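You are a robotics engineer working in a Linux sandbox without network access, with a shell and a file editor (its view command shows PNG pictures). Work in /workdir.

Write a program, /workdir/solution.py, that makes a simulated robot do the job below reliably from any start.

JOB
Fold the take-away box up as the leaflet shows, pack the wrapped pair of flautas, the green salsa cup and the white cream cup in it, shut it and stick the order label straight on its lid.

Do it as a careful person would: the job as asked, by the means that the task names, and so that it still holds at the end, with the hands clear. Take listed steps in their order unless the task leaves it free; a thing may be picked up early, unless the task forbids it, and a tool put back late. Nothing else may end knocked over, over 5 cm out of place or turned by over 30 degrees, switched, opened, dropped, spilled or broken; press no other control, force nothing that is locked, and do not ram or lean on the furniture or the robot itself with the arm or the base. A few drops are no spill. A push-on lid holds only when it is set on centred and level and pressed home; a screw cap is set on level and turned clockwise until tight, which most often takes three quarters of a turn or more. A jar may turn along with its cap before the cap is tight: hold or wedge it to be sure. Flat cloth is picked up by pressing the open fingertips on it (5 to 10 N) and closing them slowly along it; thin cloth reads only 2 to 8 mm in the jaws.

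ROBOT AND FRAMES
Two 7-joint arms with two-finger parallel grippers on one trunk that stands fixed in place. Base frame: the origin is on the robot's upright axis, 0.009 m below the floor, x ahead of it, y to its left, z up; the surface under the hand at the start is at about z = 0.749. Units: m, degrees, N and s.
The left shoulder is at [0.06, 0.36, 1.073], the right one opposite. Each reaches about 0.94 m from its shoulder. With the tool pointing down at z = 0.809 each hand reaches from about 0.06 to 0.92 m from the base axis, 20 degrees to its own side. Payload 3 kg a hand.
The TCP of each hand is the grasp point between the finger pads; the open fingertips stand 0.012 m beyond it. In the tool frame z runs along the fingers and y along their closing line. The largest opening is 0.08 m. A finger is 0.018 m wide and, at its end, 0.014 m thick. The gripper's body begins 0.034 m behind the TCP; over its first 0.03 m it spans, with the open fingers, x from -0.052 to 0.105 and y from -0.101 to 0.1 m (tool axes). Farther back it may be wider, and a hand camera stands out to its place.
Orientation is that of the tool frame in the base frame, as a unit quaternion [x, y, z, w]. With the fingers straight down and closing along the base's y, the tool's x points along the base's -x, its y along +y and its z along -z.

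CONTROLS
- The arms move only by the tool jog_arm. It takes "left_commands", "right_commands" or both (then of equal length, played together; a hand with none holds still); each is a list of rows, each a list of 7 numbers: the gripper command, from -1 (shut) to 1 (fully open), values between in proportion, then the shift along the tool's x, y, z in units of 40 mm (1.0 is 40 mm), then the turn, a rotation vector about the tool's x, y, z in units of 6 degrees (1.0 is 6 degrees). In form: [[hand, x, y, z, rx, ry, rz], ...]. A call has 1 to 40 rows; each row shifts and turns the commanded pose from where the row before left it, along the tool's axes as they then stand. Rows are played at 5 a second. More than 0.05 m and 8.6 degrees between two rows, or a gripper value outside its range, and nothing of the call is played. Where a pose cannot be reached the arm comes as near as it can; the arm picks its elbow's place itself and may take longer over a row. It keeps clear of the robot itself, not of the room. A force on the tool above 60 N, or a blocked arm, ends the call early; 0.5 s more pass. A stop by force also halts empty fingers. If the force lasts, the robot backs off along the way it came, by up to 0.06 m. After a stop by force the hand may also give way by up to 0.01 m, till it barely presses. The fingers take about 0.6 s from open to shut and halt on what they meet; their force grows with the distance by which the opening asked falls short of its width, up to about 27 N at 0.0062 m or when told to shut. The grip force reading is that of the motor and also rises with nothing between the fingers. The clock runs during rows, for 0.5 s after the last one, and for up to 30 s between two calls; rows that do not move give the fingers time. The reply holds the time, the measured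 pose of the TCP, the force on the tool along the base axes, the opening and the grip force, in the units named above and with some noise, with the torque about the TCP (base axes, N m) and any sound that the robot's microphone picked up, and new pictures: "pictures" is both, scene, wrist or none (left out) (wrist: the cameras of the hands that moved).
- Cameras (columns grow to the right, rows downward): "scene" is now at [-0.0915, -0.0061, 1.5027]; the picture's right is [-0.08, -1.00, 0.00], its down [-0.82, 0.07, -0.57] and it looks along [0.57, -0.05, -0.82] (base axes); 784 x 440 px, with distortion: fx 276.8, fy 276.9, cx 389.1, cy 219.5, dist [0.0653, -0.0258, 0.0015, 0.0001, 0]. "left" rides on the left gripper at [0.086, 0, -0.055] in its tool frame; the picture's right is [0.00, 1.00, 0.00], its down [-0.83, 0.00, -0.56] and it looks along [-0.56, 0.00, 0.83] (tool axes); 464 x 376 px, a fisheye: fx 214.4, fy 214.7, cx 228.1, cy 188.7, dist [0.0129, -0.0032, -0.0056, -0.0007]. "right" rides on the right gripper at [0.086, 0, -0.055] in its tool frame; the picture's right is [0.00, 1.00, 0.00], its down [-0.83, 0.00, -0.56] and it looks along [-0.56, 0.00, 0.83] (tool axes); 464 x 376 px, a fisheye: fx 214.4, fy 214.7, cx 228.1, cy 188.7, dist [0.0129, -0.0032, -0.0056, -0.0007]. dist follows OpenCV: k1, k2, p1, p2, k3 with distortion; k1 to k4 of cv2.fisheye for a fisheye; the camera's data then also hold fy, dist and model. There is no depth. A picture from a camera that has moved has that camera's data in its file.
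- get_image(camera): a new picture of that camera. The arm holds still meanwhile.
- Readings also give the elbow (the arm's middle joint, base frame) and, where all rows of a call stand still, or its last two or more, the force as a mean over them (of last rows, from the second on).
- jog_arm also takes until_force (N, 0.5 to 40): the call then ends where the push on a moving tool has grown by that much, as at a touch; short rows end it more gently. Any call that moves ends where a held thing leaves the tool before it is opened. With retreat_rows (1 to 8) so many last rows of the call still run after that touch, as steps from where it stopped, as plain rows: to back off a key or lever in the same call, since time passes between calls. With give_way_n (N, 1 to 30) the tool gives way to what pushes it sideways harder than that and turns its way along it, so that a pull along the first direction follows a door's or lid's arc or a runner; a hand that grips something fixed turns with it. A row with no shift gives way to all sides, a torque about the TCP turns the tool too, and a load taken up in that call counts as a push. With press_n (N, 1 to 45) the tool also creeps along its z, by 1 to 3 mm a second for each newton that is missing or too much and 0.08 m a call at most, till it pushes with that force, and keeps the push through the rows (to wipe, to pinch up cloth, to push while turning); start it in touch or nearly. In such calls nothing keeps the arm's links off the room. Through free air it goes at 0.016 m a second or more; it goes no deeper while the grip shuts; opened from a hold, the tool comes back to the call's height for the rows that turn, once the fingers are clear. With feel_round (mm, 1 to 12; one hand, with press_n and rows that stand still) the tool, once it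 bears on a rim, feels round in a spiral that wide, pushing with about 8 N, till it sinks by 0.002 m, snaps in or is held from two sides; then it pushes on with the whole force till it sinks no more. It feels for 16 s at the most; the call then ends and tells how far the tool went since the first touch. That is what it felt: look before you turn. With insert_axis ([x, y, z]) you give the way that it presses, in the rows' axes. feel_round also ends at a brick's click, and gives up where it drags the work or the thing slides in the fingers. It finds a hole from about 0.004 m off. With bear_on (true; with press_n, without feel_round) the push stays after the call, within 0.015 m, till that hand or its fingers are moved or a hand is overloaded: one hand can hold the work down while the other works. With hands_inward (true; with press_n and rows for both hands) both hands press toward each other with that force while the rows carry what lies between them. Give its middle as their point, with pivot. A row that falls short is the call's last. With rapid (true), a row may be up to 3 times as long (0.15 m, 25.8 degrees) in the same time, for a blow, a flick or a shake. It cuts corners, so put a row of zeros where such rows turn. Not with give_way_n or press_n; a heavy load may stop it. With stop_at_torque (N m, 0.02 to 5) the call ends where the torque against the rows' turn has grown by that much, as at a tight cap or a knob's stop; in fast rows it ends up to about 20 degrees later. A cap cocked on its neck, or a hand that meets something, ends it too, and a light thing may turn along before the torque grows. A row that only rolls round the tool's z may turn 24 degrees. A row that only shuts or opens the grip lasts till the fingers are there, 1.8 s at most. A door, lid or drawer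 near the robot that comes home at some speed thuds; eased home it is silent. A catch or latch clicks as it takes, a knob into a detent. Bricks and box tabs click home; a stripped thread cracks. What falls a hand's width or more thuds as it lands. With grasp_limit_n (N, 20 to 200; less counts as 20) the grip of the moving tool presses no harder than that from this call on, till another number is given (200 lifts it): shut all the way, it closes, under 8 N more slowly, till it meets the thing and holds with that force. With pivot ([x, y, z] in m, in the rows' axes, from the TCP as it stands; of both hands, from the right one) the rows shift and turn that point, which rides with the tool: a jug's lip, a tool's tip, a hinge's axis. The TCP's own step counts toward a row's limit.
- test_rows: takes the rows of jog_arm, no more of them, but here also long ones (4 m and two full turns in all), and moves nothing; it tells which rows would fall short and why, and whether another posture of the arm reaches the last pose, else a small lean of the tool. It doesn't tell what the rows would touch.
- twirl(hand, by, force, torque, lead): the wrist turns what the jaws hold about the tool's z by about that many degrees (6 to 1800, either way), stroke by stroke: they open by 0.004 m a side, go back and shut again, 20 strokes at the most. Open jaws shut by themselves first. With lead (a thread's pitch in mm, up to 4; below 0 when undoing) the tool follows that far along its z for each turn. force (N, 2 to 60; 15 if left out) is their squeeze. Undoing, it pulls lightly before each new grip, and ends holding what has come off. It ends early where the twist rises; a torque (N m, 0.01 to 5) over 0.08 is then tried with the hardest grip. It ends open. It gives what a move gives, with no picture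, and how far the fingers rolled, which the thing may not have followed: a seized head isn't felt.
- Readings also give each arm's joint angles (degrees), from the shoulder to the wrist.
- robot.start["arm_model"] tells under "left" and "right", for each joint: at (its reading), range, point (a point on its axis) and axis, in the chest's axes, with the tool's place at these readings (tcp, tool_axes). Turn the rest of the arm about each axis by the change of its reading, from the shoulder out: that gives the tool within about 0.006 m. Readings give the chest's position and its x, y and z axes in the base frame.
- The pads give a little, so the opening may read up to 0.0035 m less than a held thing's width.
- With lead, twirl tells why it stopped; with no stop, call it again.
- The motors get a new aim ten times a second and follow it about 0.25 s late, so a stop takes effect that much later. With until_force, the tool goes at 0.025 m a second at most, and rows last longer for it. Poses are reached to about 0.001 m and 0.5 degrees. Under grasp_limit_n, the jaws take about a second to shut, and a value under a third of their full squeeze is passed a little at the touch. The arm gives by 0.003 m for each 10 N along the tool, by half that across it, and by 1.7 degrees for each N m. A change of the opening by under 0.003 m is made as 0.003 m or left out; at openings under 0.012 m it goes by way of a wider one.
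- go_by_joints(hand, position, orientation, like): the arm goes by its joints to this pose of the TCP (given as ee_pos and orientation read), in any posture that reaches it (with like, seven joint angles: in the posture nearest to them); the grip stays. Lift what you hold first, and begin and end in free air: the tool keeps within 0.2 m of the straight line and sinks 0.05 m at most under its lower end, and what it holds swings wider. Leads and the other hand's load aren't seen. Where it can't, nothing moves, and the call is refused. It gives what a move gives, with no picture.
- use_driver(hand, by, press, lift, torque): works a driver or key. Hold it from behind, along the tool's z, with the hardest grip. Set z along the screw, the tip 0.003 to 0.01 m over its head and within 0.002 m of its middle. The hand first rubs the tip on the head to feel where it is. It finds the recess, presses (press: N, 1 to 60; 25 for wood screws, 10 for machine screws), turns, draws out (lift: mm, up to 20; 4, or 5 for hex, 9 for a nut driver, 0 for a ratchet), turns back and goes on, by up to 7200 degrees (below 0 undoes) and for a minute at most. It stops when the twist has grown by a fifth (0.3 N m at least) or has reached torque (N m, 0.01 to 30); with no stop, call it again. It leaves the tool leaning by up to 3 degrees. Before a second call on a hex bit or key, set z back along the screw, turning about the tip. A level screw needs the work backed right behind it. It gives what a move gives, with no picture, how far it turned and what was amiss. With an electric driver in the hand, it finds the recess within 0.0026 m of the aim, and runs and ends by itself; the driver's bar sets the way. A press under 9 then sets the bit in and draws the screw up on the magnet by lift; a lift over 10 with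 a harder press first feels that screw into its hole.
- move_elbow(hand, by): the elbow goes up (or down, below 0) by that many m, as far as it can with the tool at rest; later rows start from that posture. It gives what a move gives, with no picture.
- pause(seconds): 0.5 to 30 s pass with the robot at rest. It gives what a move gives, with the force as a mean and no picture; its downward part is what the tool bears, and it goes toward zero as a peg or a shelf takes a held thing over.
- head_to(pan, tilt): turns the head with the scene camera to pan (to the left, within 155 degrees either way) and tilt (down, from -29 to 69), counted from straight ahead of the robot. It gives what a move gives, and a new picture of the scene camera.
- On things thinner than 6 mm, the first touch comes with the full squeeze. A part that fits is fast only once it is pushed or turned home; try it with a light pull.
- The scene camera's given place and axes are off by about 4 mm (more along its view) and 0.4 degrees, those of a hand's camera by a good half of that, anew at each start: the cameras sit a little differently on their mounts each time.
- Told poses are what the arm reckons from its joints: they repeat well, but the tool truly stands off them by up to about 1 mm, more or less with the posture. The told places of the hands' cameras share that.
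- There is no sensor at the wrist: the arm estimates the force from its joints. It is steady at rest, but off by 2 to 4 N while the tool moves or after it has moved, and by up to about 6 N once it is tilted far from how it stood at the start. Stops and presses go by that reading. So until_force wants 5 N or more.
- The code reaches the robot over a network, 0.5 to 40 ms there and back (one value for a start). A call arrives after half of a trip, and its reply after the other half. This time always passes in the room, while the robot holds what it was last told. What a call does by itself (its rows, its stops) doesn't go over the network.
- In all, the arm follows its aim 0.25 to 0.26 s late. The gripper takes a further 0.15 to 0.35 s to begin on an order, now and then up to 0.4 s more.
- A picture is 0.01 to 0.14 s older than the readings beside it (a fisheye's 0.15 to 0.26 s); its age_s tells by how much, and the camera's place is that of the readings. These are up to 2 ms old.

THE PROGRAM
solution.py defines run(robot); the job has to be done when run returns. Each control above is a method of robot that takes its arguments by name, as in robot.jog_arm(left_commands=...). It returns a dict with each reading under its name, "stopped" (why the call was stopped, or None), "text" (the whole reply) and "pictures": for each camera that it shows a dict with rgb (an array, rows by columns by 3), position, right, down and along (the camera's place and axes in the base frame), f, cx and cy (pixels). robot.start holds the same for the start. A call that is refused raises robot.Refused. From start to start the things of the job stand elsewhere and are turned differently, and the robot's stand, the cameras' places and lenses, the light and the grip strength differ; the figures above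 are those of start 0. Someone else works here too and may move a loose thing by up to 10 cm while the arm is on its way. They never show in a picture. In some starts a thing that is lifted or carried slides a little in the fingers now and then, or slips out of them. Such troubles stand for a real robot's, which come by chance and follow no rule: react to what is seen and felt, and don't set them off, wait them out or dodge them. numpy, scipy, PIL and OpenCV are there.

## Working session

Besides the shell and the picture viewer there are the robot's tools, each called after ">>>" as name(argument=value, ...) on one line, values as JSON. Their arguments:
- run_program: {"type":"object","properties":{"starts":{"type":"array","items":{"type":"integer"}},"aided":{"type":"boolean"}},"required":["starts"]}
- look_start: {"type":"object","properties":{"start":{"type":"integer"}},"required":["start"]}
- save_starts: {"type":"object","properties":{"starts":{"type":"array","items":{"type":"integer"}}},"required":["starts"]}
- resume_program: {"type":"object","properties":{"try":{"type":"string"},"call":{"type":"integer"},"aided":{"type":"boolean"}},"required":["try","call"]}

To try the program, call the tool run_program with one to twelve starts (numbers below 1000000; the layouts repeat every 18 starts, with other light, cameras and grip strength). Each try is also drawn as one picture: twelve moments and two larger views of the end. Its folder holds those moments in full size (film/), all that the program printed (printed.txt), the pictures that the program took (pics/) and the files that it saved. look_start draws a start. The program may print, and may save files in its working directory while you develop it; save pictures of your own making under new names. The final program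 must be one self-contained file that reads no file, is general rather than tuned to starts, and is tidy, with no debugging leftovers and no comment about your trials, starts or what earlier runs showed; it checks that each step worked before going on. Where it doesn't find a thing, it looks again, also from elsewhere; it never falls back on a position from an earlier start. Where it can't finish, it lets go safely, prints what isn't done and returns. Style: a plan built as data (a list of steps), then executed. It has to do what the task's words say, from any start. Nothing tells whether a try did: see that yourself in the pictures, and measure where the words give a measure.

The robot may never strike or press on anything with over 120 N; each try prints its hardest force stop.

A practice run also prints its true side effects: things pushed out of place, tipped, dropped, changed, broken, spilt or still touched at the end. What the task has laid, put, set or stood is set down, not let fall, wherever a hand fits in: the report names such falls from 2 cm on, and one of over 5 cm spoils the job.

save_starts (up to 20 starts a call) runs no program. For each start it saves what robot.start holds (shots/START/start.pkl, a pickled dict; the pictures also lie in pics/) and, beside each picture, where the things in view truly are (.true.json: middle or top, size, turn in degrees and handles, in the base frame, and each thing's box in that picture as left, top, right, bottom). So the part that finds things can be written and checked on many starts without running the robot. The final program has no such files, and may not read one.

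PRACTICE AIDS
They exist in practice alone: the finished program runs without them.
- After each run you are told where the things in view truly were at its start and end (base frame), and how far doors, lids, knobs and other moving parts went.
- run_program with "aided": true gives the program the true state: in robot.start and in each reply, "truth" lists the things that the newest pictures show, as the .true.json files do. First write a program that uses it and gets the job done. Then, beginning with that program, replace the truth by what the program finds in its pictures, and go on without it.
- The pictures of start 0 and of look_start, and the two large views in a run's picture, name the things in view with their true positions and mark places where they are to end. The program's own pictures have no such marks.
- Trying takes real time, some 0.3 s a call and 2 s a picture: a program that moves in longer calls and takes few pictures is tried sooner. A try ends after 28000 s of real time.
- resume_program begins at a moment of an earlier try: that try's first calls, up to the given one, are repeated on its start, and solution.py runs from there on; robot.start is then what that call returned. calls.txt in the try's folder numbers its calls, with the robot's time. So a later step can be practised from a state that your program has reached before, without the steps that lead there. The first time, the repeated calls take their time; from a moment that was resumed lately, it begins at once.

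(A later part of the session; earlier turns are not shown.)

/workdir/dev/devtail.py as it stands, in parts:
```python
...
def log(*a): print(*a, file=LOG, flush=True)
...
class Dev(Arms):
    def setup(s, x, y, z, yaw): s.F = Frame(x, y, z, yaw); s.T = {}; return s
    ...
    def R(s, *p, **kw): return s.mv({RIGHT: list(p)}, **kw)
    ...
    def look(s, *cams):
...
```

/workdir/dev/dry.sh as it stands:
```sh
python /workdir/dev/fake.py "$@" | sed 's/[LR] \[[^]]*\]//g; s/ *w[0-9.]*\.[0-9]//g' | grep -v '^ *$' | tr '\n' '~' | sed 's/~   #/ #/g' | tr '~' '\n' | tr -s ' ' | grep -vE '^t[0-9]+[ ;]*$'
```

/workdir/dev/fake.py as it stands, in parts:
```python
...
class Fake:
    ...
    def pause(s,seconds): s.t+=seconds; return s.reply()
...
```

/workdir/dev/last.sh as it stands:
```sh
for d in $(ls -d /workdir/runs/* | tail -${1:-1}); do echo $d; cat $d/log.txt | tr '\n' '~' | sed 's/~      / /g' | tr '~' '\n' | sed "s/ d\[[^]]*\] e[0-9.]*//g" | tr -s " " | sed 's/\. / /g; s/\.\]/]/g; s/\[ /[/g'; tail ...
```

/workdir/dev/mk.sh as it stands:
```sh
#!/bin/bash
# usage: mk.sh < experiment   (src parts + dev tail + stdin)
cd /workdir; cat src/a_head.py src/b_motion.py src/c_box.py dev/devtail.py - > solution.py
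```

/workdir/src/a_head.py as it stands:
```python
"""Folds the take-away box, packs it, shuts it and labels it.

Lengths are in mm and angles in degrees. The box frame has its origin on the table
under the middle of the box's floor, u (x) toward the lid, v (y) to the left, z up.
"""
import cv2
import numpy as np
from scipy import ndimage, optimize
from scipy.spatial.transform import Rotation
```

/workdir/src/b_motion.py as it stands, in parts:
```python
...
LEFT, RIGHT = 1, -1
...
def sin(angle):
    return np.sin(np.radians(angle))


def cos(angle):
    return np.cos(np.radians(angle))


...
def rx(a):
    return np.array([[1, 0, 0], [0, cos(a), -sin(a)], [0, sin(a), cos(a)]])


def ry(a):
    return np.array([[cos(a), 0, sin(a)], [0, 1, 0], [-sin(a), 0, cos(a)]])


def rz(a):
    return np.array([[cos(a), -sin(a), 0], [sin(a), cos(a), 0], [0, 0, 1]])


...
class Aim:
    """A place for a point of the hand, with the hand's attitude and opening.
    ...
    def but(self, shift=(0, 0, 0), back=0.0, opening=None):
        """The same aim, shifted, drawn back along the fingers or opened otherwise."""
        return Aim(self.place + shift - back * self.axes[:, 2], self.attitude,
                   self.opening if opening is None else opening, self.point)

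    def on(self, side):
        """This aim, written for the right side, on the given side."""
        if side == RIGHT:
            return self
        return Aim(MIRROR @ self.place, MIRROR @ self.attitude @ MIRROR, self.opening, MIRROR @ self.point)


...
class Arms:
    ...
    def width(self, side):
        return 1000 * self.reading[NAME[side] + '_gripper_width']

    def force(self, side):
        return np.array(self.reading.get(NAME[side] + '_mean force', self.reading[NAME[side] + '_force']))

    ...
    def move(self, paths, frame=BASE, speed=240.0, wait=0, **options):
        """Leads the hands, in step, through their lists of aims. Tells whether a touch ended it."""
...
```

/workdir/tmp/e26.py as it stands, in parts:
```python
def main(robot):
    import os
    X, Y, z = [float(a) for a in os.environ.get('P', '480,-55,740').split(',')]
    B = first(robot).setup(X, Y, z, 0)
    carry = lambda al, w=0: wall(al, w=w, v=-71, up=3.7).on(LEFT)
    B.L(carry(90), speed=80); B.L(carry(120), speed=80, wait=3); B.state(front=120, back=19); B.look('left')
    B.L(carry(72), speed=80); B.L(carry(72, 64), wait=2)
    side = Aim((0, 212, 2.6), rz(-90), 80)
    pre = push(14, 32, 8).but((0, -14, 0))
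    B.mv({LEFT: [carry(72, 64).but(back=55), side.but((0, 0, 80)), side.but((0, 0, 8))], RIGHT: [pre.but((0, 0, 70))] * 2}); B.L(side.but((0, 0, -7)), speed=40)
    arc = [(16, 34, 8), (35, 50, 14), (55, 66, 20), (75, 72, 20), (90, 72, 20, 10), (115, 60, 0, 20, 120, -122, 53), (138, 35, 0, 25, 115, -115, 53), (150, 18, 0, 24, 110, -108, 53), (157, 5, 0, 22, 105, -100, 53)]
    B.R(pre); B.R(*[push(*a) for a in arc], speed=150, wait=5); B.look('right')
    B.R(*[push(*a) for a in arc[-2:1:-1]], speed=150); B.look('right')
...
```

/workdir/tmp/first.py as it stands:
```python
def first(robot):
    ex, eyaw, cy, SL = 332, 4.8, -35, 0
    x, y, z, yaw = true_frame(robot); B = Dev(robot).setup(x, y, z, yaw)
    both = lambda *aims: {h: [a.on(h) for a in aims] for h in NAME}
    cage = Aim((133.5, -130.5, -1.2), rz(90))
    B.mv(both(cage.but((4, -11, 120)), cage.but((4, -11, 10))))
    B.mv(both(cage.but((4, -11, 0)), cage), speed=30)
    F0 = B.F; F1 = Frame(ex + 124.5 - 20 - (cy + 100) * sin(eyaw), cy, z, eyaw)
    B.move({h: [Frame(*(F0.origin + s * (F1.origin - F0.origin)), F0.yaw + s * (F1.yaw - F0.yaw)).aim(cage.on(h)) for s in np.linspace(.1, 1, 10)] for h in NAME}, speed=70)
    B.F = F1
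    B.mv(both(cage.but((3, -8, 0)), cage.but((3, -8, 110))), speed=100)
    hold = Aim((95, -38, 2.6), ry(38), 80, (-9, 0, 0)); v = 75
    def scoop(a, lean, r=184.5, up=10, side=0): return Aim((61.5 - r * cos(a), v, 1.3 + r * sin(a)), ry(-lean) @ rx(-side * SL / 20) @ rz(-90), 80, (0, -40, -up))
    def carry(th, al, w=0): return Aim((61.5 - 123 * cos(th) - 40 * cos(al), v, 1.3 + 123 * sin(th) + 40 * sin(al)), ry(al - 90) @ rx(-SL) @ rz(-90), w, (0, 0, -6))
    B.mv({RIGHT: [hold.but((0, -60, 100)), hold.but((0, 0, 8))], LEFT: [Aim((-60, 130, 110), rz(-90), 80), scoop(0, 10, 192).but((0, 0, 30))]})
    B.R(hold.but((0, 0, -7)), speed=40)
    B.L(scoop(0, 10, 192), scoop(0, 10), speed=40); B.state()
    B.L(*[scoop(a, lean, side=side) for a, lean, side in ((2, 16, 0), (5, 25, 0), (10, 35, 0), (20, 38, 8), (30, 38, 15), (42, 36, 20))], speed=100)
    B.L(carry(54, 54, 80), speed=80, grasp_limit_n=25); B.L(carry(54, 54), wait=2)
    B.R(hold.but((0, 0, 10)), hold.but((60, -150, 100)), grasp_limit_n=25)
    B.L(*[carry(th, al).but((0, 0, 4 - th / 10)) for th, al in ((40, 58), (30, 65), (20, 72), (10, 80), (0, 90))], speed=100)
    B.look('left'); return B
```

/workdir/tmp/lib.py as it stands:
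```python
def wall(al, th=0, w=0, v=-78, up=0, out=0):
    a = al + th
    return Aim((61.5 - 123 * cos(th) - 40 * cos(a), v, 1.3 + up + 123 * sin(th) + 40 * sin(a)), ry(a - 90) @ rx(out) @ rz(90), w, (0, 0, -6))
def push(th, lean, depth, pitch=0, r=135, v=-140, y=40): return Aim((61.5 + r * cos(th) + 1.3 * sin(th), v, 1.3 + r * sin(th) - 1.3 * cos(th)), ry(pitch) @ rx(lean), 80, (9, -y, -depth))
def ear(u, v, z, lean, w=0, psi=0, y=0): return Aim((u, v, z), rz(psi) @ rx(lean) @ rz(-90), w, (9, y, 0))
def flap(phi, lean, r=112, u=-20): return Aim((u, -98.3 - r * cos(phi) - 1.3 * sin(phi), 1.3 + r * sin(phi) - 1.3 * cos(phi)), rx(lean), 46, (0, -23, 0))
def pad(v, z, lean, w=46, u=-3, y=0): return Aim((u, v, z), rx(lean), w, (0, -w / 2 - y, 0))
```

View /workdir/start0/pics/000_scene.png

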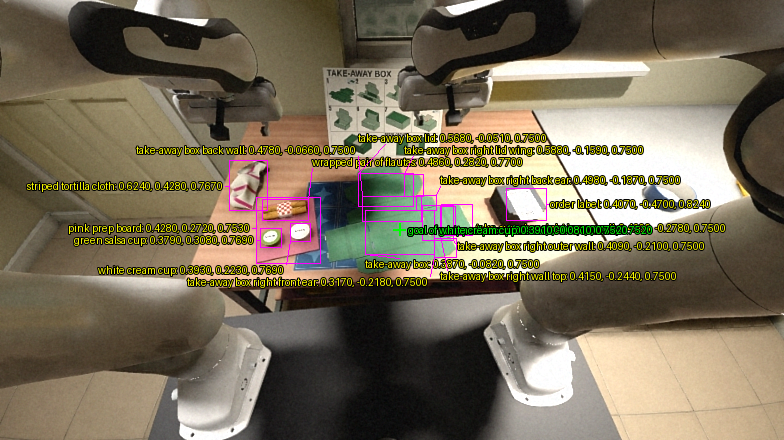

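```bash
cd /workdir && cat > tmp/e33.py <<'EOF'
def main(robot):
    B = Dev(robot).setup(479, -56, 740, 0)
    carry = lambda al, w=0, v=72, up=3.7: wall(al, w=w, v=-v, up=up).on(LEFT)
    def L(*a, **k):
        for i in range(2):
            try: return B.move({LEFT: list(a)}, B.F, **k)
            except Trouble as e: log('stop', str(e)[:90])
    g = lambda: '(%.0f N w%.1f F%s)' % (B.reading['left_grasp_force'], B.width(LEFT), B.force(LEFT))
    L(carry(72), speed=80); log(g())
    side = Aim((0, -205, 2.6), rz(90), 80)
    B.R(side.but((0, 0, 100)), side.but((0, 0, 10))); B.R(side.but((0, 0, -6)), speed=30)
    for w in (10, 20, 40):
        L(carry(72, w), wait=2); log('open', w, g()); B.look('left')
    for back, v, a0, a1, a2 in ((0, 72, 72, 120, 72), (14, 72, 72, 120, 72), (0, 50, 72, 120, 72), (0, 72, 72, 90, 90)):
        c = lambda al, w=0: carry(al, w, v, 0).but(back=back)
        L(c(a0, 40), speed=40); L(c(a0), wait=3); s = g()
        L(c(a1).but((0, 0, 1)), speed=60); s += g(); L(c(a2), speed=60); s += g()
        L(c(a2, 30), wait=2); log(back, v, a0, a1, a2, s, g()); B.look('left')
EOF
cat tmp/lib.py tmp/e33.py | dev/mk.sh
```

```text
(no output)
```

>>> resume_program(try="026_start14", call=17, aided=true)

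```text
start 14: the program ran to its end; ended at 73 s after 33 calls; force stops 0; side effects: order box front is still touched; order box right inner is still touched; picture: runs/033_start14/film.png
truly, at the start (base frame, m): take-away box middle [0.506, -0.002, 0.741], turned -96.0 degrees; wrapped pair of flautas middle [0.502, 0.328, 0.76], turned -78.0 degrees; take-away box inside top [0.509, -0.003, 0.743], turned -96.0 degrees; green salsa cup middle [0.4, 0.346, 0.76], turned -78.0 degrees; white cream cup middle [0.415, 0.272, 0.76], turned -78.0 degrees; order label middle [0.583, -0.401, 0.815], turned -75.0 degrees; take-away box right wall top middle [0.487, -0.166, 0.741], turned to 0.0 degrees (shut 90.0, open 0.0); take-away box right outer wall middle [0.491, -0.131, 0.741], turned to 0.0 degrees (shut 90.0, open 0.0); take-away box right inner wall middle [0.483, -0.2, 0.741], turned to 0.0 degrees (shut 90.0, open 0.0); take-away box left inner wall middle [0.528, 0.196, 0.741], turned to 0.0 degrees (shut 90.0, open 0.0); pink prep board middle [0.447, 0.317, 0.743], turned -78.0 degrees; take-away box right back ear middle [0.583, -0.134, 0.741], turned to 0.0 degrees (shut 90.0, open 0.0); take-away box left wall top middle [0.524, 0.162, 0.741], turned to 0.0 degrees (shut 90.0, open 0.0); take-away box left outer wall middle [0.52, 0.127, 0.741], turned to 0.0 degrees (shut 90.0, open 0.0); take-away box right front ear middle [0.401, -0.113, 0.741], turned to -0.0 degrees (shut 90.0, open 0.0); take-away box left front ear middle [0.428, 0.13, 0.741], turned to -0.0 degrees (shut 90.0, open 0.0)
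truly, at the end (base frame, m): take-away box middle [0.481, -0.061, 0.741], turned -89.0 degrees; wrapped pair of flautas middle [0.502, 0.328, 0.76], turned -78.0 degrees; take-away box inside top [0.485, -0.061, 0.743], turned -89.0 degrees; green salsa cup middle [0.4, 0.346, 0.76], turned -78.0 degrees; white cream cup middle [0.415, 0.272, 0.76], turned -78.0 degrees; take-away box right inner wall middle [0.483, -0.261, 0.741], turned to 0.1 degrees (shut 90.0, open 0.0); take-away box right wall top middle [0.483, -0.226, 0.741], turned to -0.1 degrees (shut 90.0, open 0.0); take-away box left front ear middle [0.41, 0.06, 0.77], turned to 0.0 degrees (shut 90.0, open 0.0); take-away box right outer wall middle [0.482, -0.191, 0.741], turned to -0.0 degrees (shut 90.0, open 0.0); take-away box front wall middle [0.411, -0.062, 0.771], turned to 74.0 degrees (shut 90.0, open 0.0); take-away box left outer wall middle [0.479, 0.069, 0.741], turned to 0.1 degrees (shut 90.0, open 0.0); take-away box right front ear middle [0.412, -0.185, 0.77], turned to 0.0 degrees (shut 90.0, open 0.0); take-away box left wall top middle [0.479, 0.103, 0.741], turned to -0.0 degrees (shut 90.0, open 0.0); take-away box right back ear middle [0.573, -0.183, 0.75], turned to 0.1 degrees (shut 90.0, open 0.0); take-away box left inner wall middle [0.479, 0.138, 0.741], turned to -0.0 degrees (shut 90.0, open 0.0); take-away box left back ear middle [0.57, 0.062, 0.75], turned to -0.0 degrees (shut 90.0, open 0.0)
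truly, parts that move: take-away box right wall top turns from 90 (shut) to 0 (open) degrees: 0 at the start, -0.1 to 4.6 on the way, -0.1 at the end; take-away box right outer wall turns from 90 (shut) to 0 (open) degrees: 0 at the start, -11.3 to 0.4 on the way, -0 at the end; take-away box right inner wall turns from 90 (shut) to 0 (open) degrees: 0 at the start, 0 to 6.8 on the way, 0.1 at the end; take-away box left inner wall turns from 90 (shut) to 0 (open) degrees: 0 at the start, 0 to 0 on the way, -0 at the end; take-away box right back ear turns from 90 (shut) to 0 (open) degrees: 0 at the start, 0 to 0.1 on the way, 0.1 at the end; take-away box left wall top turns from 90 (shut) to 0 (open) degrees: 0 at the start, 0 to 0 on the way, -0 at the end; take-away box left outer wall turns from 90 (shut) to 0 (open) degrees: 0 at the start, 0 to 0.6 on the way, 0.1 at the end; take-away box right front ear turns from 90 (shut) to 0 (open) degrees: -0 at the start, -0 to -0 on the way, 0 at the end
```

```bash
cd /workdir && dev/last.sh
```

```text
/workdir/runs/033_start14
(55 N w2.4 F[-0.3 0.4 0.6])
t37 R [0 -205 12.6] w80.1 F[-0.9 0.4 -0.3] 
t38 R [0 -205 -3.4] w80.1 F[-5.5 -2.5 18 ] 
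open 10 (0 N w10.3 F[0.2 -0 -0.5]) box [1 1 3] y0 t0 FW=76 ROW=-2
open 20 (0 N w20.2 F[-0.3 0.2 -0.8]) box [1 1 3] y0 t0 FW=80 ROW=-2
open 40 (0 N w40.3 F[-1.3 1.1 -1.3]) box [2 1 6] y0 t0 FW=89 RIW=3 ROW=-4 RWT=2
0 72 72 120 72 (54 N w2.4 F[-1 3.8 4.1])(55 N w2.4 F[1.3 -0.9 0.8])(55 N w2.2 F[1.1 0.2 8 ]) (0 N w30.1 F[-0.7 0.2 0.3]) box [2 1 4] y0 t0 FW=85 ROW=-2
14 72 72 120 72 (55 N w2.4 F[1.5 -2.5 0.3])(55 N w2.2 F[-1.8 -0.9 -1.9])(55 N w2.2 F[2.6 -3.3 1.5]) (0 N w30.1 F[-1 -1.7 -0.8]) box [0 2 14] y1 t0 FW=84 RIW=6 ROW=-10 RWT=4
0 50 72 120 72 (55 N w2.9 F[-0.7 0.9 1.5])(55 N w2.9 F[0.4 3.3 -0.8])(55 N w2.9 F[0.7 3.3 1.6]) (0 N w29.7 F[-0.1 1.2 1.4]) box [1 -6 1] y1 t0 FW=66
0 72 72 90 90 (55 N w2.4 F[-0.6 0.8 0.2])(55 N w2.4 F[0.1 2.6 0.8])(55 N w2.2 F[-0.1 2.6 0.5]) (1 N w30.4 F[-0.6 0.5 0.6]) box [2 -5 1] y1 t0 FW=74
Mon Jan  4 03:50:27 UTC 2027
```

```bash
cd /workdir && ls runs/033_start14/pics | grep png | tr '\n' ' '; cat dev/mont.py; python - <<'EOF'
import cv2,glob,numpy as np
fs=sorted(glob.glob('/workdir/runs/033_start14/pics/*left.png'))[-7:]
ims=[cv2.resize(cv2.imread(f)[90:290,130:330],None,fx=2,fy=2,interpolation=cv2.INTER_CUBIC) for f in fs]+[np.zeros((400,400,3),np.uint8)]
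cv2.imwrite('/workdir/tmp/m.png',np.vstack([np.hstack(ims[:4]),np.hstack(ims[4:])]))
EOF
```

```text
031_left.png 033_left.png 036_left.png 043_left.png 051_left.png 058_left.png 065_left.png import sys, cv2, numpy as np
def mont(files, out, cols=2, sc=1.0):
    ims=[]
    for f in files:
        im=cv2.imread(f)
        if 'scene' not in f and 'film' not in f: im=im[::-1,::-1].copy()
        im=cv2.resize(im,None,fx=sc,fy=sc,interpolation=cv2.INTER_CUBIC)
        cv2.putText(im,f.split('/')[-1],(5,18),0,0.6,(0,255,255),2)
        ims.append(im)
    h=max(i.shape[0] for i in ims); w=max(i.shape[1] for i in ims)
    rows=-(-len(ims)//cols)
    g=np.zeros((rows*h,cols*w,3),np.uint8)
    for k,im in enumerate(ims): g[k//cols*h:k//cols*h+im.shape[0],k%cols*w:k%cols*w+im.shape[1]]=im
    cv2.imwrite(out,g)
if __name__=='__main__':
    mont(sys.argv[3:],'/workdir/tmp/m.png',int(sys.argv[1]),float(sys.argv[2]))
```

View /workdir/tmp/m.png

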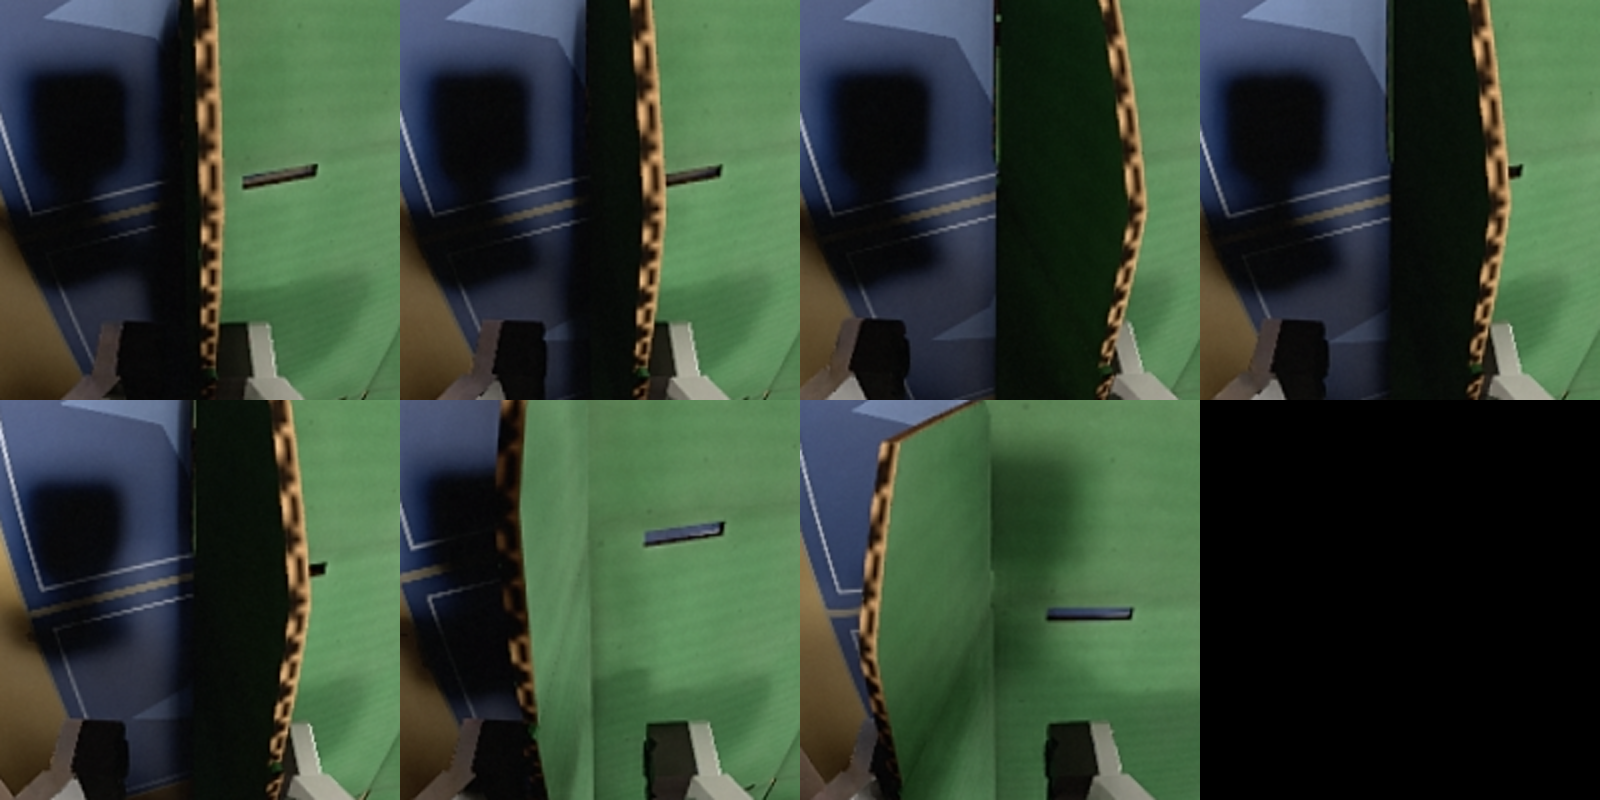

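```bash
cd /workdir && cat runs/029_start14/log.txt | cut -c1-150 | head -20; cat > tmp/e34.py <<'EOF'
def main(robot):
    B = Dev(robot).setup(481, -61, 740, 1)
    def L(*a, **k):
        for i in range(2):
            try: return B.move({LEFT: list(a)}, B.F, **k)
            except Trouble as e: log('stop', str(e)[:90])
    def c(v, w, out=0, psi=0, r=40, al=76): return Aim((-61.5 - r * cos(al), -v, 1.3 + r * sin(al)), ry(al - 90) @ rx(out) @ rz(90 + psi), w, (0, 0, -6)).on(LEFT)
    for v, k in [(v, {}) for v in (84, 78, 72, 66, 60, 54, 48, 40, 30)] + [(72, dict(out=10)), (72, dict(out=20)), (72, dict(psi=3)), (72, dict(psi=-3)), (72, dict(r=50))]:
        L(c(v, 30, **k), speed=60); L(c(v, 0, **k), wait=2); w = B.width(LEFT)
        L(c(v, 30, **k), wait=2); log(v, k, 'w%.2f' % w); B.look('left')
EOF
cat tmp/lib.py tmp/e34.py | dev/mk.sh
```

```text
t54 L [  0. 212.  90.] d[-1.3  0.8 -7.8] e0.4 w80.1 F[-0.4 -0.9 -0.1] 
ask 3 200 (9.2 N 3.7) (8.9 N 3.5)
      box [ 3.5 28.1  4. ] y0 t3 BW=56 FW=84
stop stopped in row 5 (right hand): the held thing left the tool; the comma
rel (5.0 N 3.1)
      box [ 1.1 -3.   3. ] y0 t2 BW=56 FW=48
ask 2.4 200 (54.9 N 2.9) (55.1 N 2.9)
      box [ 0.5 27.   3. ] y0 t2 BW=54 FW=87
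rel (55.5 N 2.6)
      box [ 2.1 -3.   2. ] y0 t0 BW=54 FW=51
ask 1.8 200 (12.7 N 3.1) (12.4 N 3.1)
      box [ 1.6 25.   3. ] y0 t1 BW=53 FW=88
rel (11.9 N 3.1)
      box [ 3.1 -4.9  1. ] y0 t0 BW=53 FW=51
ask 1 200 (14.0 N 3.1) (13.7 N 3.1)
      box [ 0.6 25.   3. ] y0 t1 BW=53 FW=88
rel (12.9 N 2.9)
      box [ 2.1 -6.   1. ] y0 t0 BW=53 FW=51
ask 0 20 (18.9 N 2.9) (18.6 N 2.9)
      box [ 0.6 24.   3. ] y0 t2 BW=52 FW=88
```

>>> resume_program(try="033_start14", call=50, aided=true)

```text
start 14: the program ran to its end; ended at 129 s after 56 calls; force stops 0; side effects: order box right inner is still touched; picture: runs/034_start14/film.png
truly, at the start (base frame, m): take-away box middle [0.506, -0.002, 0.741], turned -96.0 degrees; wrapped pair of flautas middle [0.502, 0.328, 0.76], turned -78.0 degrees; take-away box inside top [0.509, -0.003, 0.743], turned -96.0 degrees; green salsa cup middle [0.4, 0.346, 0.76], turned -78.0 degrees; white cream cup middle [0.415, 0.272, 0.76], turned -78.0 degrees; order label middle [0.583, -0.401, 0.815], turned -75.0 degrees; take-away box right wall top middle [0.487, -0.166, 0.741], turned to 0.0 degrees (shut 90.0, open 0.0); take-away box right outer wall middle [0.491, -0.131, 0.741], turned to 0.0 degrees (shut 90.0, open 0.0); take-away box right inner wall middle [0.483, -0.2, 0.741], turned to 0.0 degrees (shut 90.0, open 0.0); take-away box left inner wall middle [0.528, 0.196, 0.741], turned to 0.0 degrees (shut 90.0, open 0.0); pink prep board middle [0.447, 0.317, 0.743], turned -78.0 degrees; take-away box right back ear middle [0.583, -0.134, 0.741], turned to 0.0 degrees (shut 90.0, open 0.0); take-away box left wall top middle [0.524, 0.162, 0.741], turned to 0.0 degrees (shut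 90.0, open 0.0); take-away box left outer wall middle [0.52, 0.127, 0.741], turned to 0.0 degrees (shut 90.0, open 0.0); take-away box right front ear middle [0.401, -0.113, 0.741], turned to -0.0 degrees (shut 90.0, open 0.0); take-away box left front ear middle [0.428, 0.13, 0.741], turned to -0.0 degrees (shut 90.0, open 0.0)
truly, at the end (base frame, m): take-away box middle [0.481, -0.07, 0.741], turned -89.0 degrees; wrapped pair of flautas middle [0.502, 0.328, 0.76], turned -78.0 degrees; take-away box inside top [0.485, -0.07, 0.743], turned -89.0 degrees; green salsa cup middle [0.4, 0.346, 0.76], turned -78.0 degrees; white cream cup middle [0.415, 0.272, 0.76], turned -78.0 degrees; take-away box right inner wall middle [0.485, -0.269, 0.741], turned to 0.2 degrees (shut 90.0, open 0.0); take-away box right wall top middle [0.485, -0.235, 0.741], turned to -0.2 degrees (shut 90.0, open 0.0); take-away box left front ear middle [0.405, 0.051, 0.769], turned to 0.0 degrees (shut 90.0, open 0.0); take-away box right outer wall middle [0.484, -0.2, 0.741], turned to -0.0 degrees (shut 90.0, open 0.0); take-away box front wall middle [0.407, -0.071, 0.77], turned to 65.9 degrees (shut 90.0, open 0.0); take-away box right front ear middle [0.41, -0.194, 0.769], turned to 0.0 degrees (shut 90.0, open 0.0); take-away box left outer wall middle [0.479, 0.06, 0.741], turned to 0.1 degrees (shut 90.0, open 0.0); take-away box right back ear middle [0.574, -0.191, 0.75], turned to 0.0 degrees (shut 90.0, open 0.0); take-away box left wall top middle [0.478, 0.095, 0.741], turned to 0.0 degrees (shut 90.0, open 0.0); take-away box left inner wall middle [0.477, 0.129, 0.741], turned to 0.0 degrees (shut 90.0, open 0.0); take-away box left back ear middle [0.569, 0.054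, 0.75], turned to -0.0 degrees (shut 90.0, open 0.0)
truly, parts that move: take-away box right wall top turns from 90 (shut) to 0 (open) degrees: 0 at the start, -0.2 to 4.6 on the way, -0.2 at the end; take-away box right outer wall turns from 90 (shut) to 0 (open) degrees: 0 at the start, -11.3 to 0.9 on the way, -0 at the end; take-away box right inner wall turns from 90 (shut) to 0 (open) degrees: 0 at the start, 0 to 6.8 on the way, 0.2 at the end; take-away box left inner wall turns from 90 (shut) to 0 (open) degrees: 0 at the start, 0 to 0 on the way, 0 at the end; take-away box right back ear turns from 90 (shut) to 0 (open) degrees: 0 at the start, 0 to 0.1 on the way, 0 at the end; take-away box left wall top turns from 90 (shut) to 0 (open) degrees: 0 at the start, 0 to 0 on the way, 0 at the end; take-away box left outer wall turns from 90 (shut) to 0 (open) degrees: 0 at the start, -0.1 to 0.6 on the way, 0.1 at the end; take-away box right front ear turns from 90 (shut) to 0 (open) degrees: -0 at the start, -0 to -0 on the way, 0 at the end
```

```bash
cd /workdir && dev/last.sh; tail -3 runs/033_start14/calls.txt
```

```text
/workdir/runs/034_start14
84 {} w2.20 box [-1 0 3] y0 t0 FW=60
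78 {} w2.60 box [-1 0 1] y0 t0 FW=66
72 {} w2.20 box [0 0 3] y0 t0 FW=90
66 {} w2.40 box [-0 -2 2] y0 t1 FW=92
60 {} w2.40 box [-0.1 -5 2 ] y0 t1 FW=92
54 {} w2.90 box [-1.1 -5 1 ] y0 t0 FW=66
48 {} w2.40 box [-0.1 -4 3 ] y0 t0 FW=90
40 {} w2.40 box [-0.1 -7 2 ] y0 t0 FW=92
30 {} w2.90 box [0.8 -10 1 ] y0 t0 BW=17 FW=66
72 {'out': 10} w2.90 box [0.8 -10 1 ] y0 t0 FW=66
72 {'out': 20} w2.90 box [0.8 -10 1 ] y0 t0 FW=66
72 {'psi': 3} w2.90 box [0.8 -9 1 ] y0 t0 FW=66
72 {'psi': -3} w3.10 box [-0.2 -9 1 ] y0 t0 FW=66
72 {'r': 50} w2.90 box [-0.2 -9 1 ] y0 t0 FW=66
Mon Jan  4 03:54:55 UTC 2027
48 71.8 s jog_arm
49 73.3 s jog_arm
50 73.3 s get_image
```

```bash
cd /workdir
for SL in 8 -8; do for cfg in "14 332 4.8 -35" "0 217 -2.7 -90" "12 402 3.5 -60" "3 250 6.3 -70"; do set -- $cfg; echo "SL $SL start $1"; (cat tmp/lib.py; sed "s/332, 4.8, -35, 0/$2, $3, $4, $SL/" tmp/first.py; echo 'main=first') | dev/mk.sh; J=1 dev/dry.sh $1 | tail -6 | cut -c1-120 | sed -n '1p;2p;3p;6p'; done; done
```

```text
SL 8 start 14
SL 8 start 0
SL 8 start 12
SL 8 start 3
SL -8 start 14
SL -8 start 0
SL -8 start 12
SL -8 start 3bash: dev/dry.sh: Permission denied
bash: dev/dry.sh: Permission denied
bash: dev/dry.sh: Permission denied
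bash: dev/dry.sh: Permission denied
bash: dev/dry.sh: Permission denied
bash: dev/dry.sh: Permission denied
bash: dev/dry.sh: Permission denied
bash: dev/dry.sh: Permission denied
```

```bash
cd /workdir && chmod +x dev/*.sh
for SL in 8 -8; do for cfg in "14 332 4.8 -35" "0 217 -2.7 -90" "12 402 3.5 -60" "3 250 6.3 -70"; do set -- $cfg; echo "SL $SL start $1"; (cat tmp/lib.py; sed "s/332, 4.8, -35, 0/$2, $3, $4, $SL/" tmp/first.py; echo 'main=first') | dev/mk.sh; J=1 bash dev/dry.sh $1 | tail -6 | cut -c1-120 | sed -n '2p;3p;6p'; done; done
```

```text
SL 8 start 14
t18 [68, 2, -24, 149, -97, 20, 49]
t18 [67, 5, -24, 148, -101, 18, 53]
t23 [13, 21, 26, 149, -27, 7, -21]
SL 8 start 0
t18 [52, -3, 8, 154, -89, 24, 47]
t18 [52, 0, 8, 153, -93, 24, 50]
t23 [21, 19, 30, 153, -36, 6, -7]
SL 8 start 12
t20 [92, 21, -55, 136, -93, 2, 46]
t21 [89, 24, -53, 134, -99, 1, 53]
t25 [13, 29, 24, 136, -22, 14, -31]
SL 8 start 3
t18 [67, 0, -8, 153, -85, 28, 51]
t19 [66, 2, -8, 152, -88, 27, 54]
t23 [28, 20, 21, 152, -37, 4, 0]
SL -8 start 14
t18 [71, 4, -19, 147, -68, 36, 29]
t18 [70, 6, -19, 146, -70, 34, 30]
t23 [47, 19, 0, 142, -12, 25, -27]
SL -8 start 0
t18 [55, 0, 12, 149, -63, 41, 30]
t18 [55, 3, 12, 148, -65, 41, 32]
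t23 [40, 17, 19, 145, -22, 27, -13]
SL -8 start 12
t20 [87, 17, -42, 137, -59, 26, 18]
t21 [86, 19, -42, 136, -59, 23, 18]
t25 [49, 27, -5, 129, -6, 30, -37]
SL -8 start 3
t18 [69, 3, -3, 148, -59, 44, 34]
t19 [68, 5, -4, 147, -61, 42, 36]
t23 [49, 18, 9, 145, -15, 25, -12]
```

```bash
cd /workdir && sed -i 's/332, 4.8, -35, 0/332, 4.8, -35, -10/' tmp/first.py && sed -i 's/v=-71, up=3.7)/v=-71, up=3.7, out=-10)/' tmp/e26.py && cat tmp/lib.py tmp/first.py tmp/e26.py | dev/mk.sh && bash dev/dry.sh 14 | cut -c1-200
```

```text
t15 #0 near lfA-floor:3, lfB-front:1, rfA-back:0, rfB-back:1, rblock-lid:6, rfB-right back ear:1
t26 #1 near lfA-front:0, lfB-front:1
t34 feeder:14(rbody)
t47 #2 near lfA-left inner:1, lfB-left inner:1
t55 #3 near rfA-front:1, rfB-front:1, rfA-right front ear:1, rfB-right front ear:1
t57 #4 near rfA-front:1, rfB-front:1, lfA-left front ear:1, lfB-left front ear:1, rfA-right front ear:1, rfB-right front ear:1
t60 #5 near rfA-front:1, rfB-front:1, rfA-right front ear:1, rfB-right front ear:1
t61 #6 near rfA-front:1, rfB-front:1, lfB-left back ear:1, lbody-left wing:7, rfA-right front ear:1, rfB-right front ear:1
t64 #7 near rfA-front:1, rfB-front:1, lfA-left front ear:1, lfB-left back ear:1, lbody-left wing:2, lblock-left outer:7, rfA-right front ear:1, rfB-right front ear:1
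t73 food:12(lbody)
t75 ; food:11(lbody) joint:3(r6) #8 near rfA-front:0, rfB-front:1, lfA-left inner:0, rfA-right front ear:1, rfB-right front ear:2
t76 joint:3(r6)
t77 joint:3(r6)
t78 ; joint:2(r6) #9 near rfA-front:1, rfB-front:0, lfA-left inner:1, rfA-right front ear:1, rfB-right front ear:1
t79 joint:2(r6)
t80 joint:2(r6) #10 near rfA-front:1, rfB-front:0, lfA-left inner:1, rfA-right front ear:1, rfB-right front ear:1
t82 joint:2(r6) #11 near rfA-front:1, rfB-front:0, lfA-left outer:1, rfA-right front ear:1, rfB-right front ear:1
t84 arms:32(body/block) joint:2(r6) #12 near rfA-front:1, rfB-front:0, lfA-left outer:0, lfA-left top:2, rfA-right front ear:1, rfB-right front ear:1
t85 arms:25(body/block) joint:2(r6)
t86 arms:26(body/block) joint:2(r6)
t87 arms:31(body/block) joint:2(r6)
t88 arms:35(body/block) joint:2(r6)
t90 arms:38(body/block) joint:2(r6) #13 near rfA-front:1, rfB-front:0, lfA-left front ear:1, lfB-left front ear:1, lfA-left outer:0, lfA-left top:1, lfB-left top:1, lfA-left inner:0, lfB-left inner:0,
t91 arms:38(body/block) joint:2(r6)
```

>>> run_program(starts=[14], aided=true)

```text
start 14: the program ran to its end; ended at 100 s after 68 calls; force stops 1, the hardest at 70 N; side effects: order box front is still touched; order box left inner is still touched; picture: runs/035_start14/film.png
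truly, at the start (base frame, m): take-away box middle [0.506, -0.002, 0.741], turned -96.0 degrees; wrapped pair of flautas middle [0.502, 0.328, 0.76], turned -78.0 degrees; take-away box inside top [0.509, -0.003, 0.743], turned -96.0 degrees; green salsa cup middle [0.4, 0.346, 0.76], turned -78.0 degrees; white cream cup middle [0.415, 0.272, 0.76], turned -78.0 degrees; order label middle [0.583, -0.401, 0.815], turned -75.0 degrees; take-away box right wall top middle [0.487, -0.166, 0.741], turned to 0.0 degrees (shut 90.0, open 0.0); take-away box right outer wall middle [0.491, -0.131, 0.741], turned to 0.0 degrees (shut 90.0, open 0.0); take-away box right inner wall middle [0.483, -0.2, 0.741], turned to 0.0 degrees (shut 90.0, open 0.0); take-away box left inner wall middle [0.528, 0.196, 0.741], turned to 0.0 degrees (shut 90.0, open 0.0); pink prep board middle [0.447, 0.317, 0.743], turned -78.0 degrees; take-away box right back ear middle [0.583, -0.134, 0.741], turned to 0.0 degrees (shut 90.0, open 0.0); take-away box left wall top middle [0.524, 0.162, 0.741], turned to 0.0 degrees (shut 90.0, open 0.0); take-away box left outer wall middle [0.52, 0.127, 0.741], turned to 0.0 degrees (shut 90.0, open 0.0); take-away box right front ear middle [0.401, -0.113, 0.741], turned to -0.0 degrees (shut 90.0, open 0.0); take-away box left front ear middle [0.428, 0.13, 0.741], turned to -0.0 degrees (shut 90.0, open 0.0)
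truly, at the end (base frame, m): take-away box middle [0.482, -0.055, 0.741], turned -91.0 degrees; wrapped pair of flautas middle [0.502, 0.328, 0.76], turned -78.0 degrees; take-away box inside top [0.486, -0.056, 0.743], turned -91.0 degrees; green salsa cup middle [0.4, 0.346, 0.76], turned -78.0 degrees; white cream cup middle [0.415, 0.272, 0.76], turned -78.0 degrees; order label middle [0.583, -0.401, 0.815], turned -75.0 degrees; take-away box left inner wall middle [0.483, 0.045, 0.81], turned to 70.0 degrees (shut 90.0, open 0.0); take-away box right front ear middle [0.418, -0.177, 0.772], turned to -1.4 degrees (shut 90.0, open 0.0); take-away box left wall top middle [0.483, 0.075, 0.799], turned to 35.4 degrees (shut 90.0, open 0.0); take-away box left front ear middle [0.449, 0.041, 0.772], turned to 87.0 degrees (shut 90.0, open 0.0); take-away box left outer wall middle [0.483, 0.059, 0.768], turned to 58.6 degrees (shut 90.0, open 0.0); take-away box left back ear middle [0.534, 0.047, 0.78], turned to 73.2 degrees (shut 90.0, open 0.0); take-away box front wall middle [0.42, -0.055, 0.772], turned to 89.1 degrees (shut 90.0, open 0.0); take-away box right outer wall middle [0.481, -0.185, 0.741], turned to 0.2 degrees (shut 90.0, open 0.0); take-away box right wall top middle [0.481, -0.22, 0.742], turned to 0.0 degrees (shut 90.0, open 0.0); take-away box left lid wing middle [0.584, 0.054, 0.858], turned to 0.2 degrees (shut 90.0, open 0.0)
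truly, parts that move: take-away box right wall top turns from 90 (shut) to 0 (open) degrees: 0 at the start, 0 to 0 on the way, 0 at the end; take-away box right outer wall turns from 90 (shut) to 0 (open) degrees: 0 at the start, 0 to 0.7 on the way, 0.2 at the end; take-away box right inner wall turns from 90 (shut) to 0 (open) degrees: 0 at the start, 0 to 0 on the way, -0 at the end; take-away box left inner wall turns from 90 (shut) to 0 (open) degrees: 0 at the start, -4.3 to 71.8 on the way, 70 at the end; take-away box right back ear turns from 90 (shut) to 0 (open) degrees: 0 at the start, -7.5 to 0 on the way, -1 at the end; take-away box left wall top turns from 90 (shut) to 0 (open) degrees: 0 at the start, -0.9 to 40.7 on the way, 35.4 at the end; take-away box left outer wall turns from 90 (shut) to 0 (open) degrees: 0 at the start, -4.9 to 91 on the way, 58.6 at the end; take-away box right front ear turns from 90 (shut) to 0 (open) degrees: -0 at the start, -2.9 to -0 on the way, -1.4 at the end
```

```bash
cd /workdir && dev/last.sh | tail -n +10 | cut -c1-220
```

```text
t25 L [-34.3 75 133.2] w2.9 F[-2.9 1.1 1 ] 
t26 R [155 -188 102.6] w80.1 F[-0.5 -0.1 0 ] 
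t28 L [-61.5 75 45.3] w2.9 F[-0.2 0.5 1 ] box [-0.8 3.1 3 ] y-1 t1 BW=20 FW=88
t30 L [-61.5 71 45 ] w2.9 F[-0.6 -0.4 2.1] 
t32 L [-41.5 71 39.6] w2.9 F[1.1 -0.6 -1.1] box [-1 -1 3] y0 t1 BW=20 FW=118
t34 L [-73.9 71 43 ] w2.9 F[-0.3 1.2 0.5] 
t36 L [-73.9 71 43 ] w63.8 F[-0.7 1.1 0.3] 
t39 L [0 212 10.6] w79.6 F[0 -0.4 0 ] ; R [192.8 -154 102.7] w80.1 F[0.7 0.2 0.6] 
t40 L [0 212 -4.4] w79.6 F[-6.3 3.6 18 ] 
t41 R [192.8 -154 32.7] w80.1 F[-0.2 -0.9 2 ] 
t46 R [-34.6 -100 43.5] w80.1 F[-2.8 -17.1 10.3] box [-1 1 1] y-1 t0 BW=140 FW=49 L=35 RBE=-8 RFE=-3 RLW=26
t50 R [140 -140 111.1] w80.1 F[-2.3 -1.2 0.4] box [0 0 1] y0 t0 BW
74 L=16 RLW=10
t54 R [-67.1 -78 40.9] w80.1 F[-0.5 -1.3 0 ] box [0 -1 1] y0 t0 FW=49
t59 R [-67.1 -78 40.9] w2.9 F[-1.4 -0.7 0.6] 
t61 R [-61.5 -78 41.3] w2.9 F[0.6 1.4 2.6] box [1 -1 1] y0 t0 FW=89
t62 L [0 212 112.6] w79.6 F[-0.5 -1 0.5] 
t68 L [-88 135 38] w0.0 F[4.2 0.1 1.6] 
t69 L [-28 80 38] w0.0 F[2.4 2.2 4.4] box [2 -3 1] y-1 t0 FW=89 LFE=133
t71 L [98 165 45] w80.1 F[2.2 0.2 1.7] box [0 -1 1] y0 t0 FW=90 LFE=67
t72 L [98 136 38] w80.1 F[2.9 1.8 1.6] 
t74 L [36 108 38] w80.1 F[4.5 1.7 2.8] box [0 -2 1] y0 t0 FW=90 LBE=66 LFE=67
t75 L [28 106 38] w52.4 F[4.2 2 2.9] 
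t77 L [28 73 33] w49.3 F[4.7 3.3 4.1] box [1 -3 1] y-1 t0 BW=79 FW=90 LBE=127 LFE=133
t79 L [28 135 38] w49.3 F[3.5 0.6 1.9] 
t82 L [-40 200 150] w46.2 F[3.1 -0.4 3.2] box [0 -1 1] y0 t0 BW=70 FW=90 LFE=71 RLW=10
t83 R [-22.4 -78 108.1] w2.9 F[-0.9 -0.5 1.7] box [12 -1 37] y0 t35 FW=80 LFE=71
t85 L [-25 242 40] w46.4 F[1.2 0.1 4.8] 
t86 L [-25 220 40] w47.1 F[2.5 8.8 2 ] box [13 -5 38] y0 t31 FW=84 LBE=65 LFE=71
t88 L [-20 192.9 61.2] w46.2 F[3.2 0.5 1.7] ; R [-68.4 -78 42.7] w3.1 F[-0.4 -0.8 0.8] box [3 -2 2] y-1 t1 FW=78 LBE=64 LFE=71 LIW=-4 LOW=35 LWT=4
t90 L [-10 163.6 92.3] w46.4 F[2.4 1.2 2.3] box [3 -2 2] y-2 t1 FW=78 LBE=67 LFE=78 LIW=-2 LOW=53 LWT=5
t90 L [-10 128.5 109.1] w46.2 F[4.6 0.5 2.4] box [3 -1 2] y-1 t1 FW=78 LBE=80 LFE=85 LIW=-2 LOW=73 LWT=6
t92 L [-3 103.5 113.2] w46.2 F[3.8 1.6 3.5] ; R [-61.5 -78 42.3] w2.9 F[0.1 -1.5 -0.4] box [2 -1 2] y-1 t0 FW=89 LBE=88 LFE=89 LIW=-2 LOW=86 LWT=6
t93 L [-3 72 96] w46.2 F[2.6 3.2 6.5] box [2 -1 1] y-1 t0 FW=89 LBE=93 LFE=90 LIW=22 LOW=90 LWT=24
t94 L [-3 62 62] w45.8 F[2.5 10.4 20.7] box [2 -5 1] y-1 t0 BW=61 FW=89 LBE=96 LFE=107 LIW=63 LOW=91 LWT=31
t96 L [-3 101 58] w42.2 F[-3.7 -6.7 52 ] box [1 0 2] y-1 t0 FW=89 LBE=76 LFE=87 LIW=62 LOW=64 LWT=41
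t99 L [-3 101 50] w45.5 F[-9.9 -2.5 47.9] box [2 0 1] y-1 t0 FW=89 LBE=74 LFE=87 LIW=72 LOW=60 LWT=34
t100 L [-3 101 30] w46.2 F[-0.1 -0.4 4.1] stopped in row 2 (left hand): the force on the tool passed its limit at 70 N (the readings are from after the stop); the commanded pose is now the measured one
TROUBLE stopped in row 2 (left hand): the force on the tool passed its limit at 70 N (the readings are from after the stop); the commanded pose is now the measured one
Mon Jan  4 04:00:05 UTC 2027
```

```bash
cd /workdir && ls runs/035_start14/pics | grep png | tr '\n' ' '; sed -n '44,70p' runs/035_start14/calls.txt | tr '\n' ';'; python dev/mont.py 3 0.9 $(ls runs/035_start14/pics/*left.png | tail -9)
```

```text
000_left.png 000_right.png 000_scene.png 017_left.png 021_left.png 030_right.png 032_right.png 035_right.png 039_right.png 040_scene.png 045_left.png 047_left.png 051_left.png 054_left.png 058_left.png 060_left.png 064_left.png 066_left.png 068_left.png 071_left.png 073_left.png 075_left.png 077_left.png 080_left.png 082_left.png 44 78.8 s jog_arm;45 82.0 s jog_arm;46 82.0 s get_image;47 83.4 s jog_arm;48 83.5 s get_image;49 84.8 s jog_arm;50 85.7 s jog_arm;51 85.7 s get_image;52 88.4 s jog_arm;53 88.4 s get_image;54 89.5 s jog_arm;55 89.6 s get_image;56 90.5 s jog_arm;57 90.5 s get_image;58 91.7 s jog_arm;59 91.7 s get_image;60 92.8 s jog_arm;61 92.8 s get_image;62 93.9 s jog_arm;63 93.9 s get_image;64 96.1 s jog_arm;65 96.1 s get_image;66 98.9 s jog_arm;67 98.9 s get_image;68 99.9 s jog_arm;
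```

View /workdir/tmp/m.png

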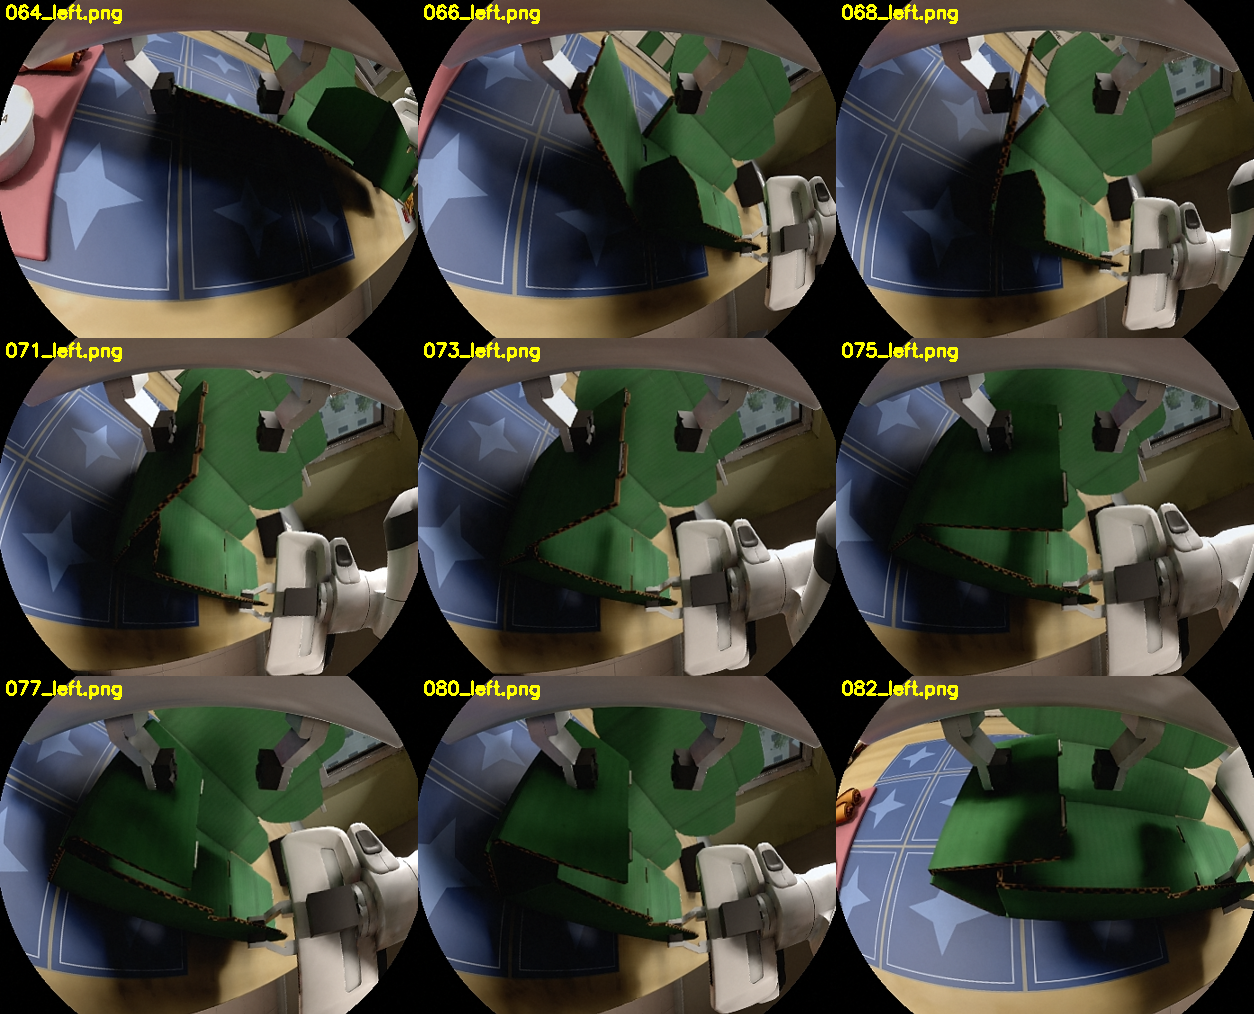

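```bash
cd /workdir && sed -n '22,34p' runs/035_start14/calls.txt | tr '\n' ';'; cat > tmp/e36.py <<'EOF'
def main(robot):
    B = Dev(robot).setup(480, -55, 740, 0)
    p = lambda a, r=45: Aim((-61.5 - r * cos(a) - 1.3 * sin(a), -40, 1.3 + r * sin(a) - 1.3 * cos(a)), rz(0), 0, (-9, 0, 0))
    out = Aim((-112, -40, 42), rz(0), 0, (-9, 0, 0))
    B.R(push(55, 66, 20).but((0, -45, 30)), Aim((-20, -200, 190), rx(25)), out.but((0, 0, 80)), out); B.look('right')
    for hold in (0, 0, 3, 10, 25):
        B.R(p(90), p(115), p(137), speed=100)
        if hold: robot.pause(seconds=hold)
        B.look('right')
        B.R(p(115), p(90), out, speed=100); B.look('right')
    robot.pause(seconds=10); B.look('right')
EOF
cat tmp/lib.py tmp/e36.py | dev/mk.sh
```

```text
22 46.2 s jog_arm;23 46.2 s get_image;24 49.8 s jog_arm;25 49.8 s get_image;26 53.9 s jog_arm;27 53.9 s get_image;28 59.4 s jog_arm;29 60.9 s jog_arm;30 60.9 s get_image;31 61.0 s get_image;32 62.1 s jog_arm;33 67.6 s jog_arm;34 69.3 s jog_arm;
```

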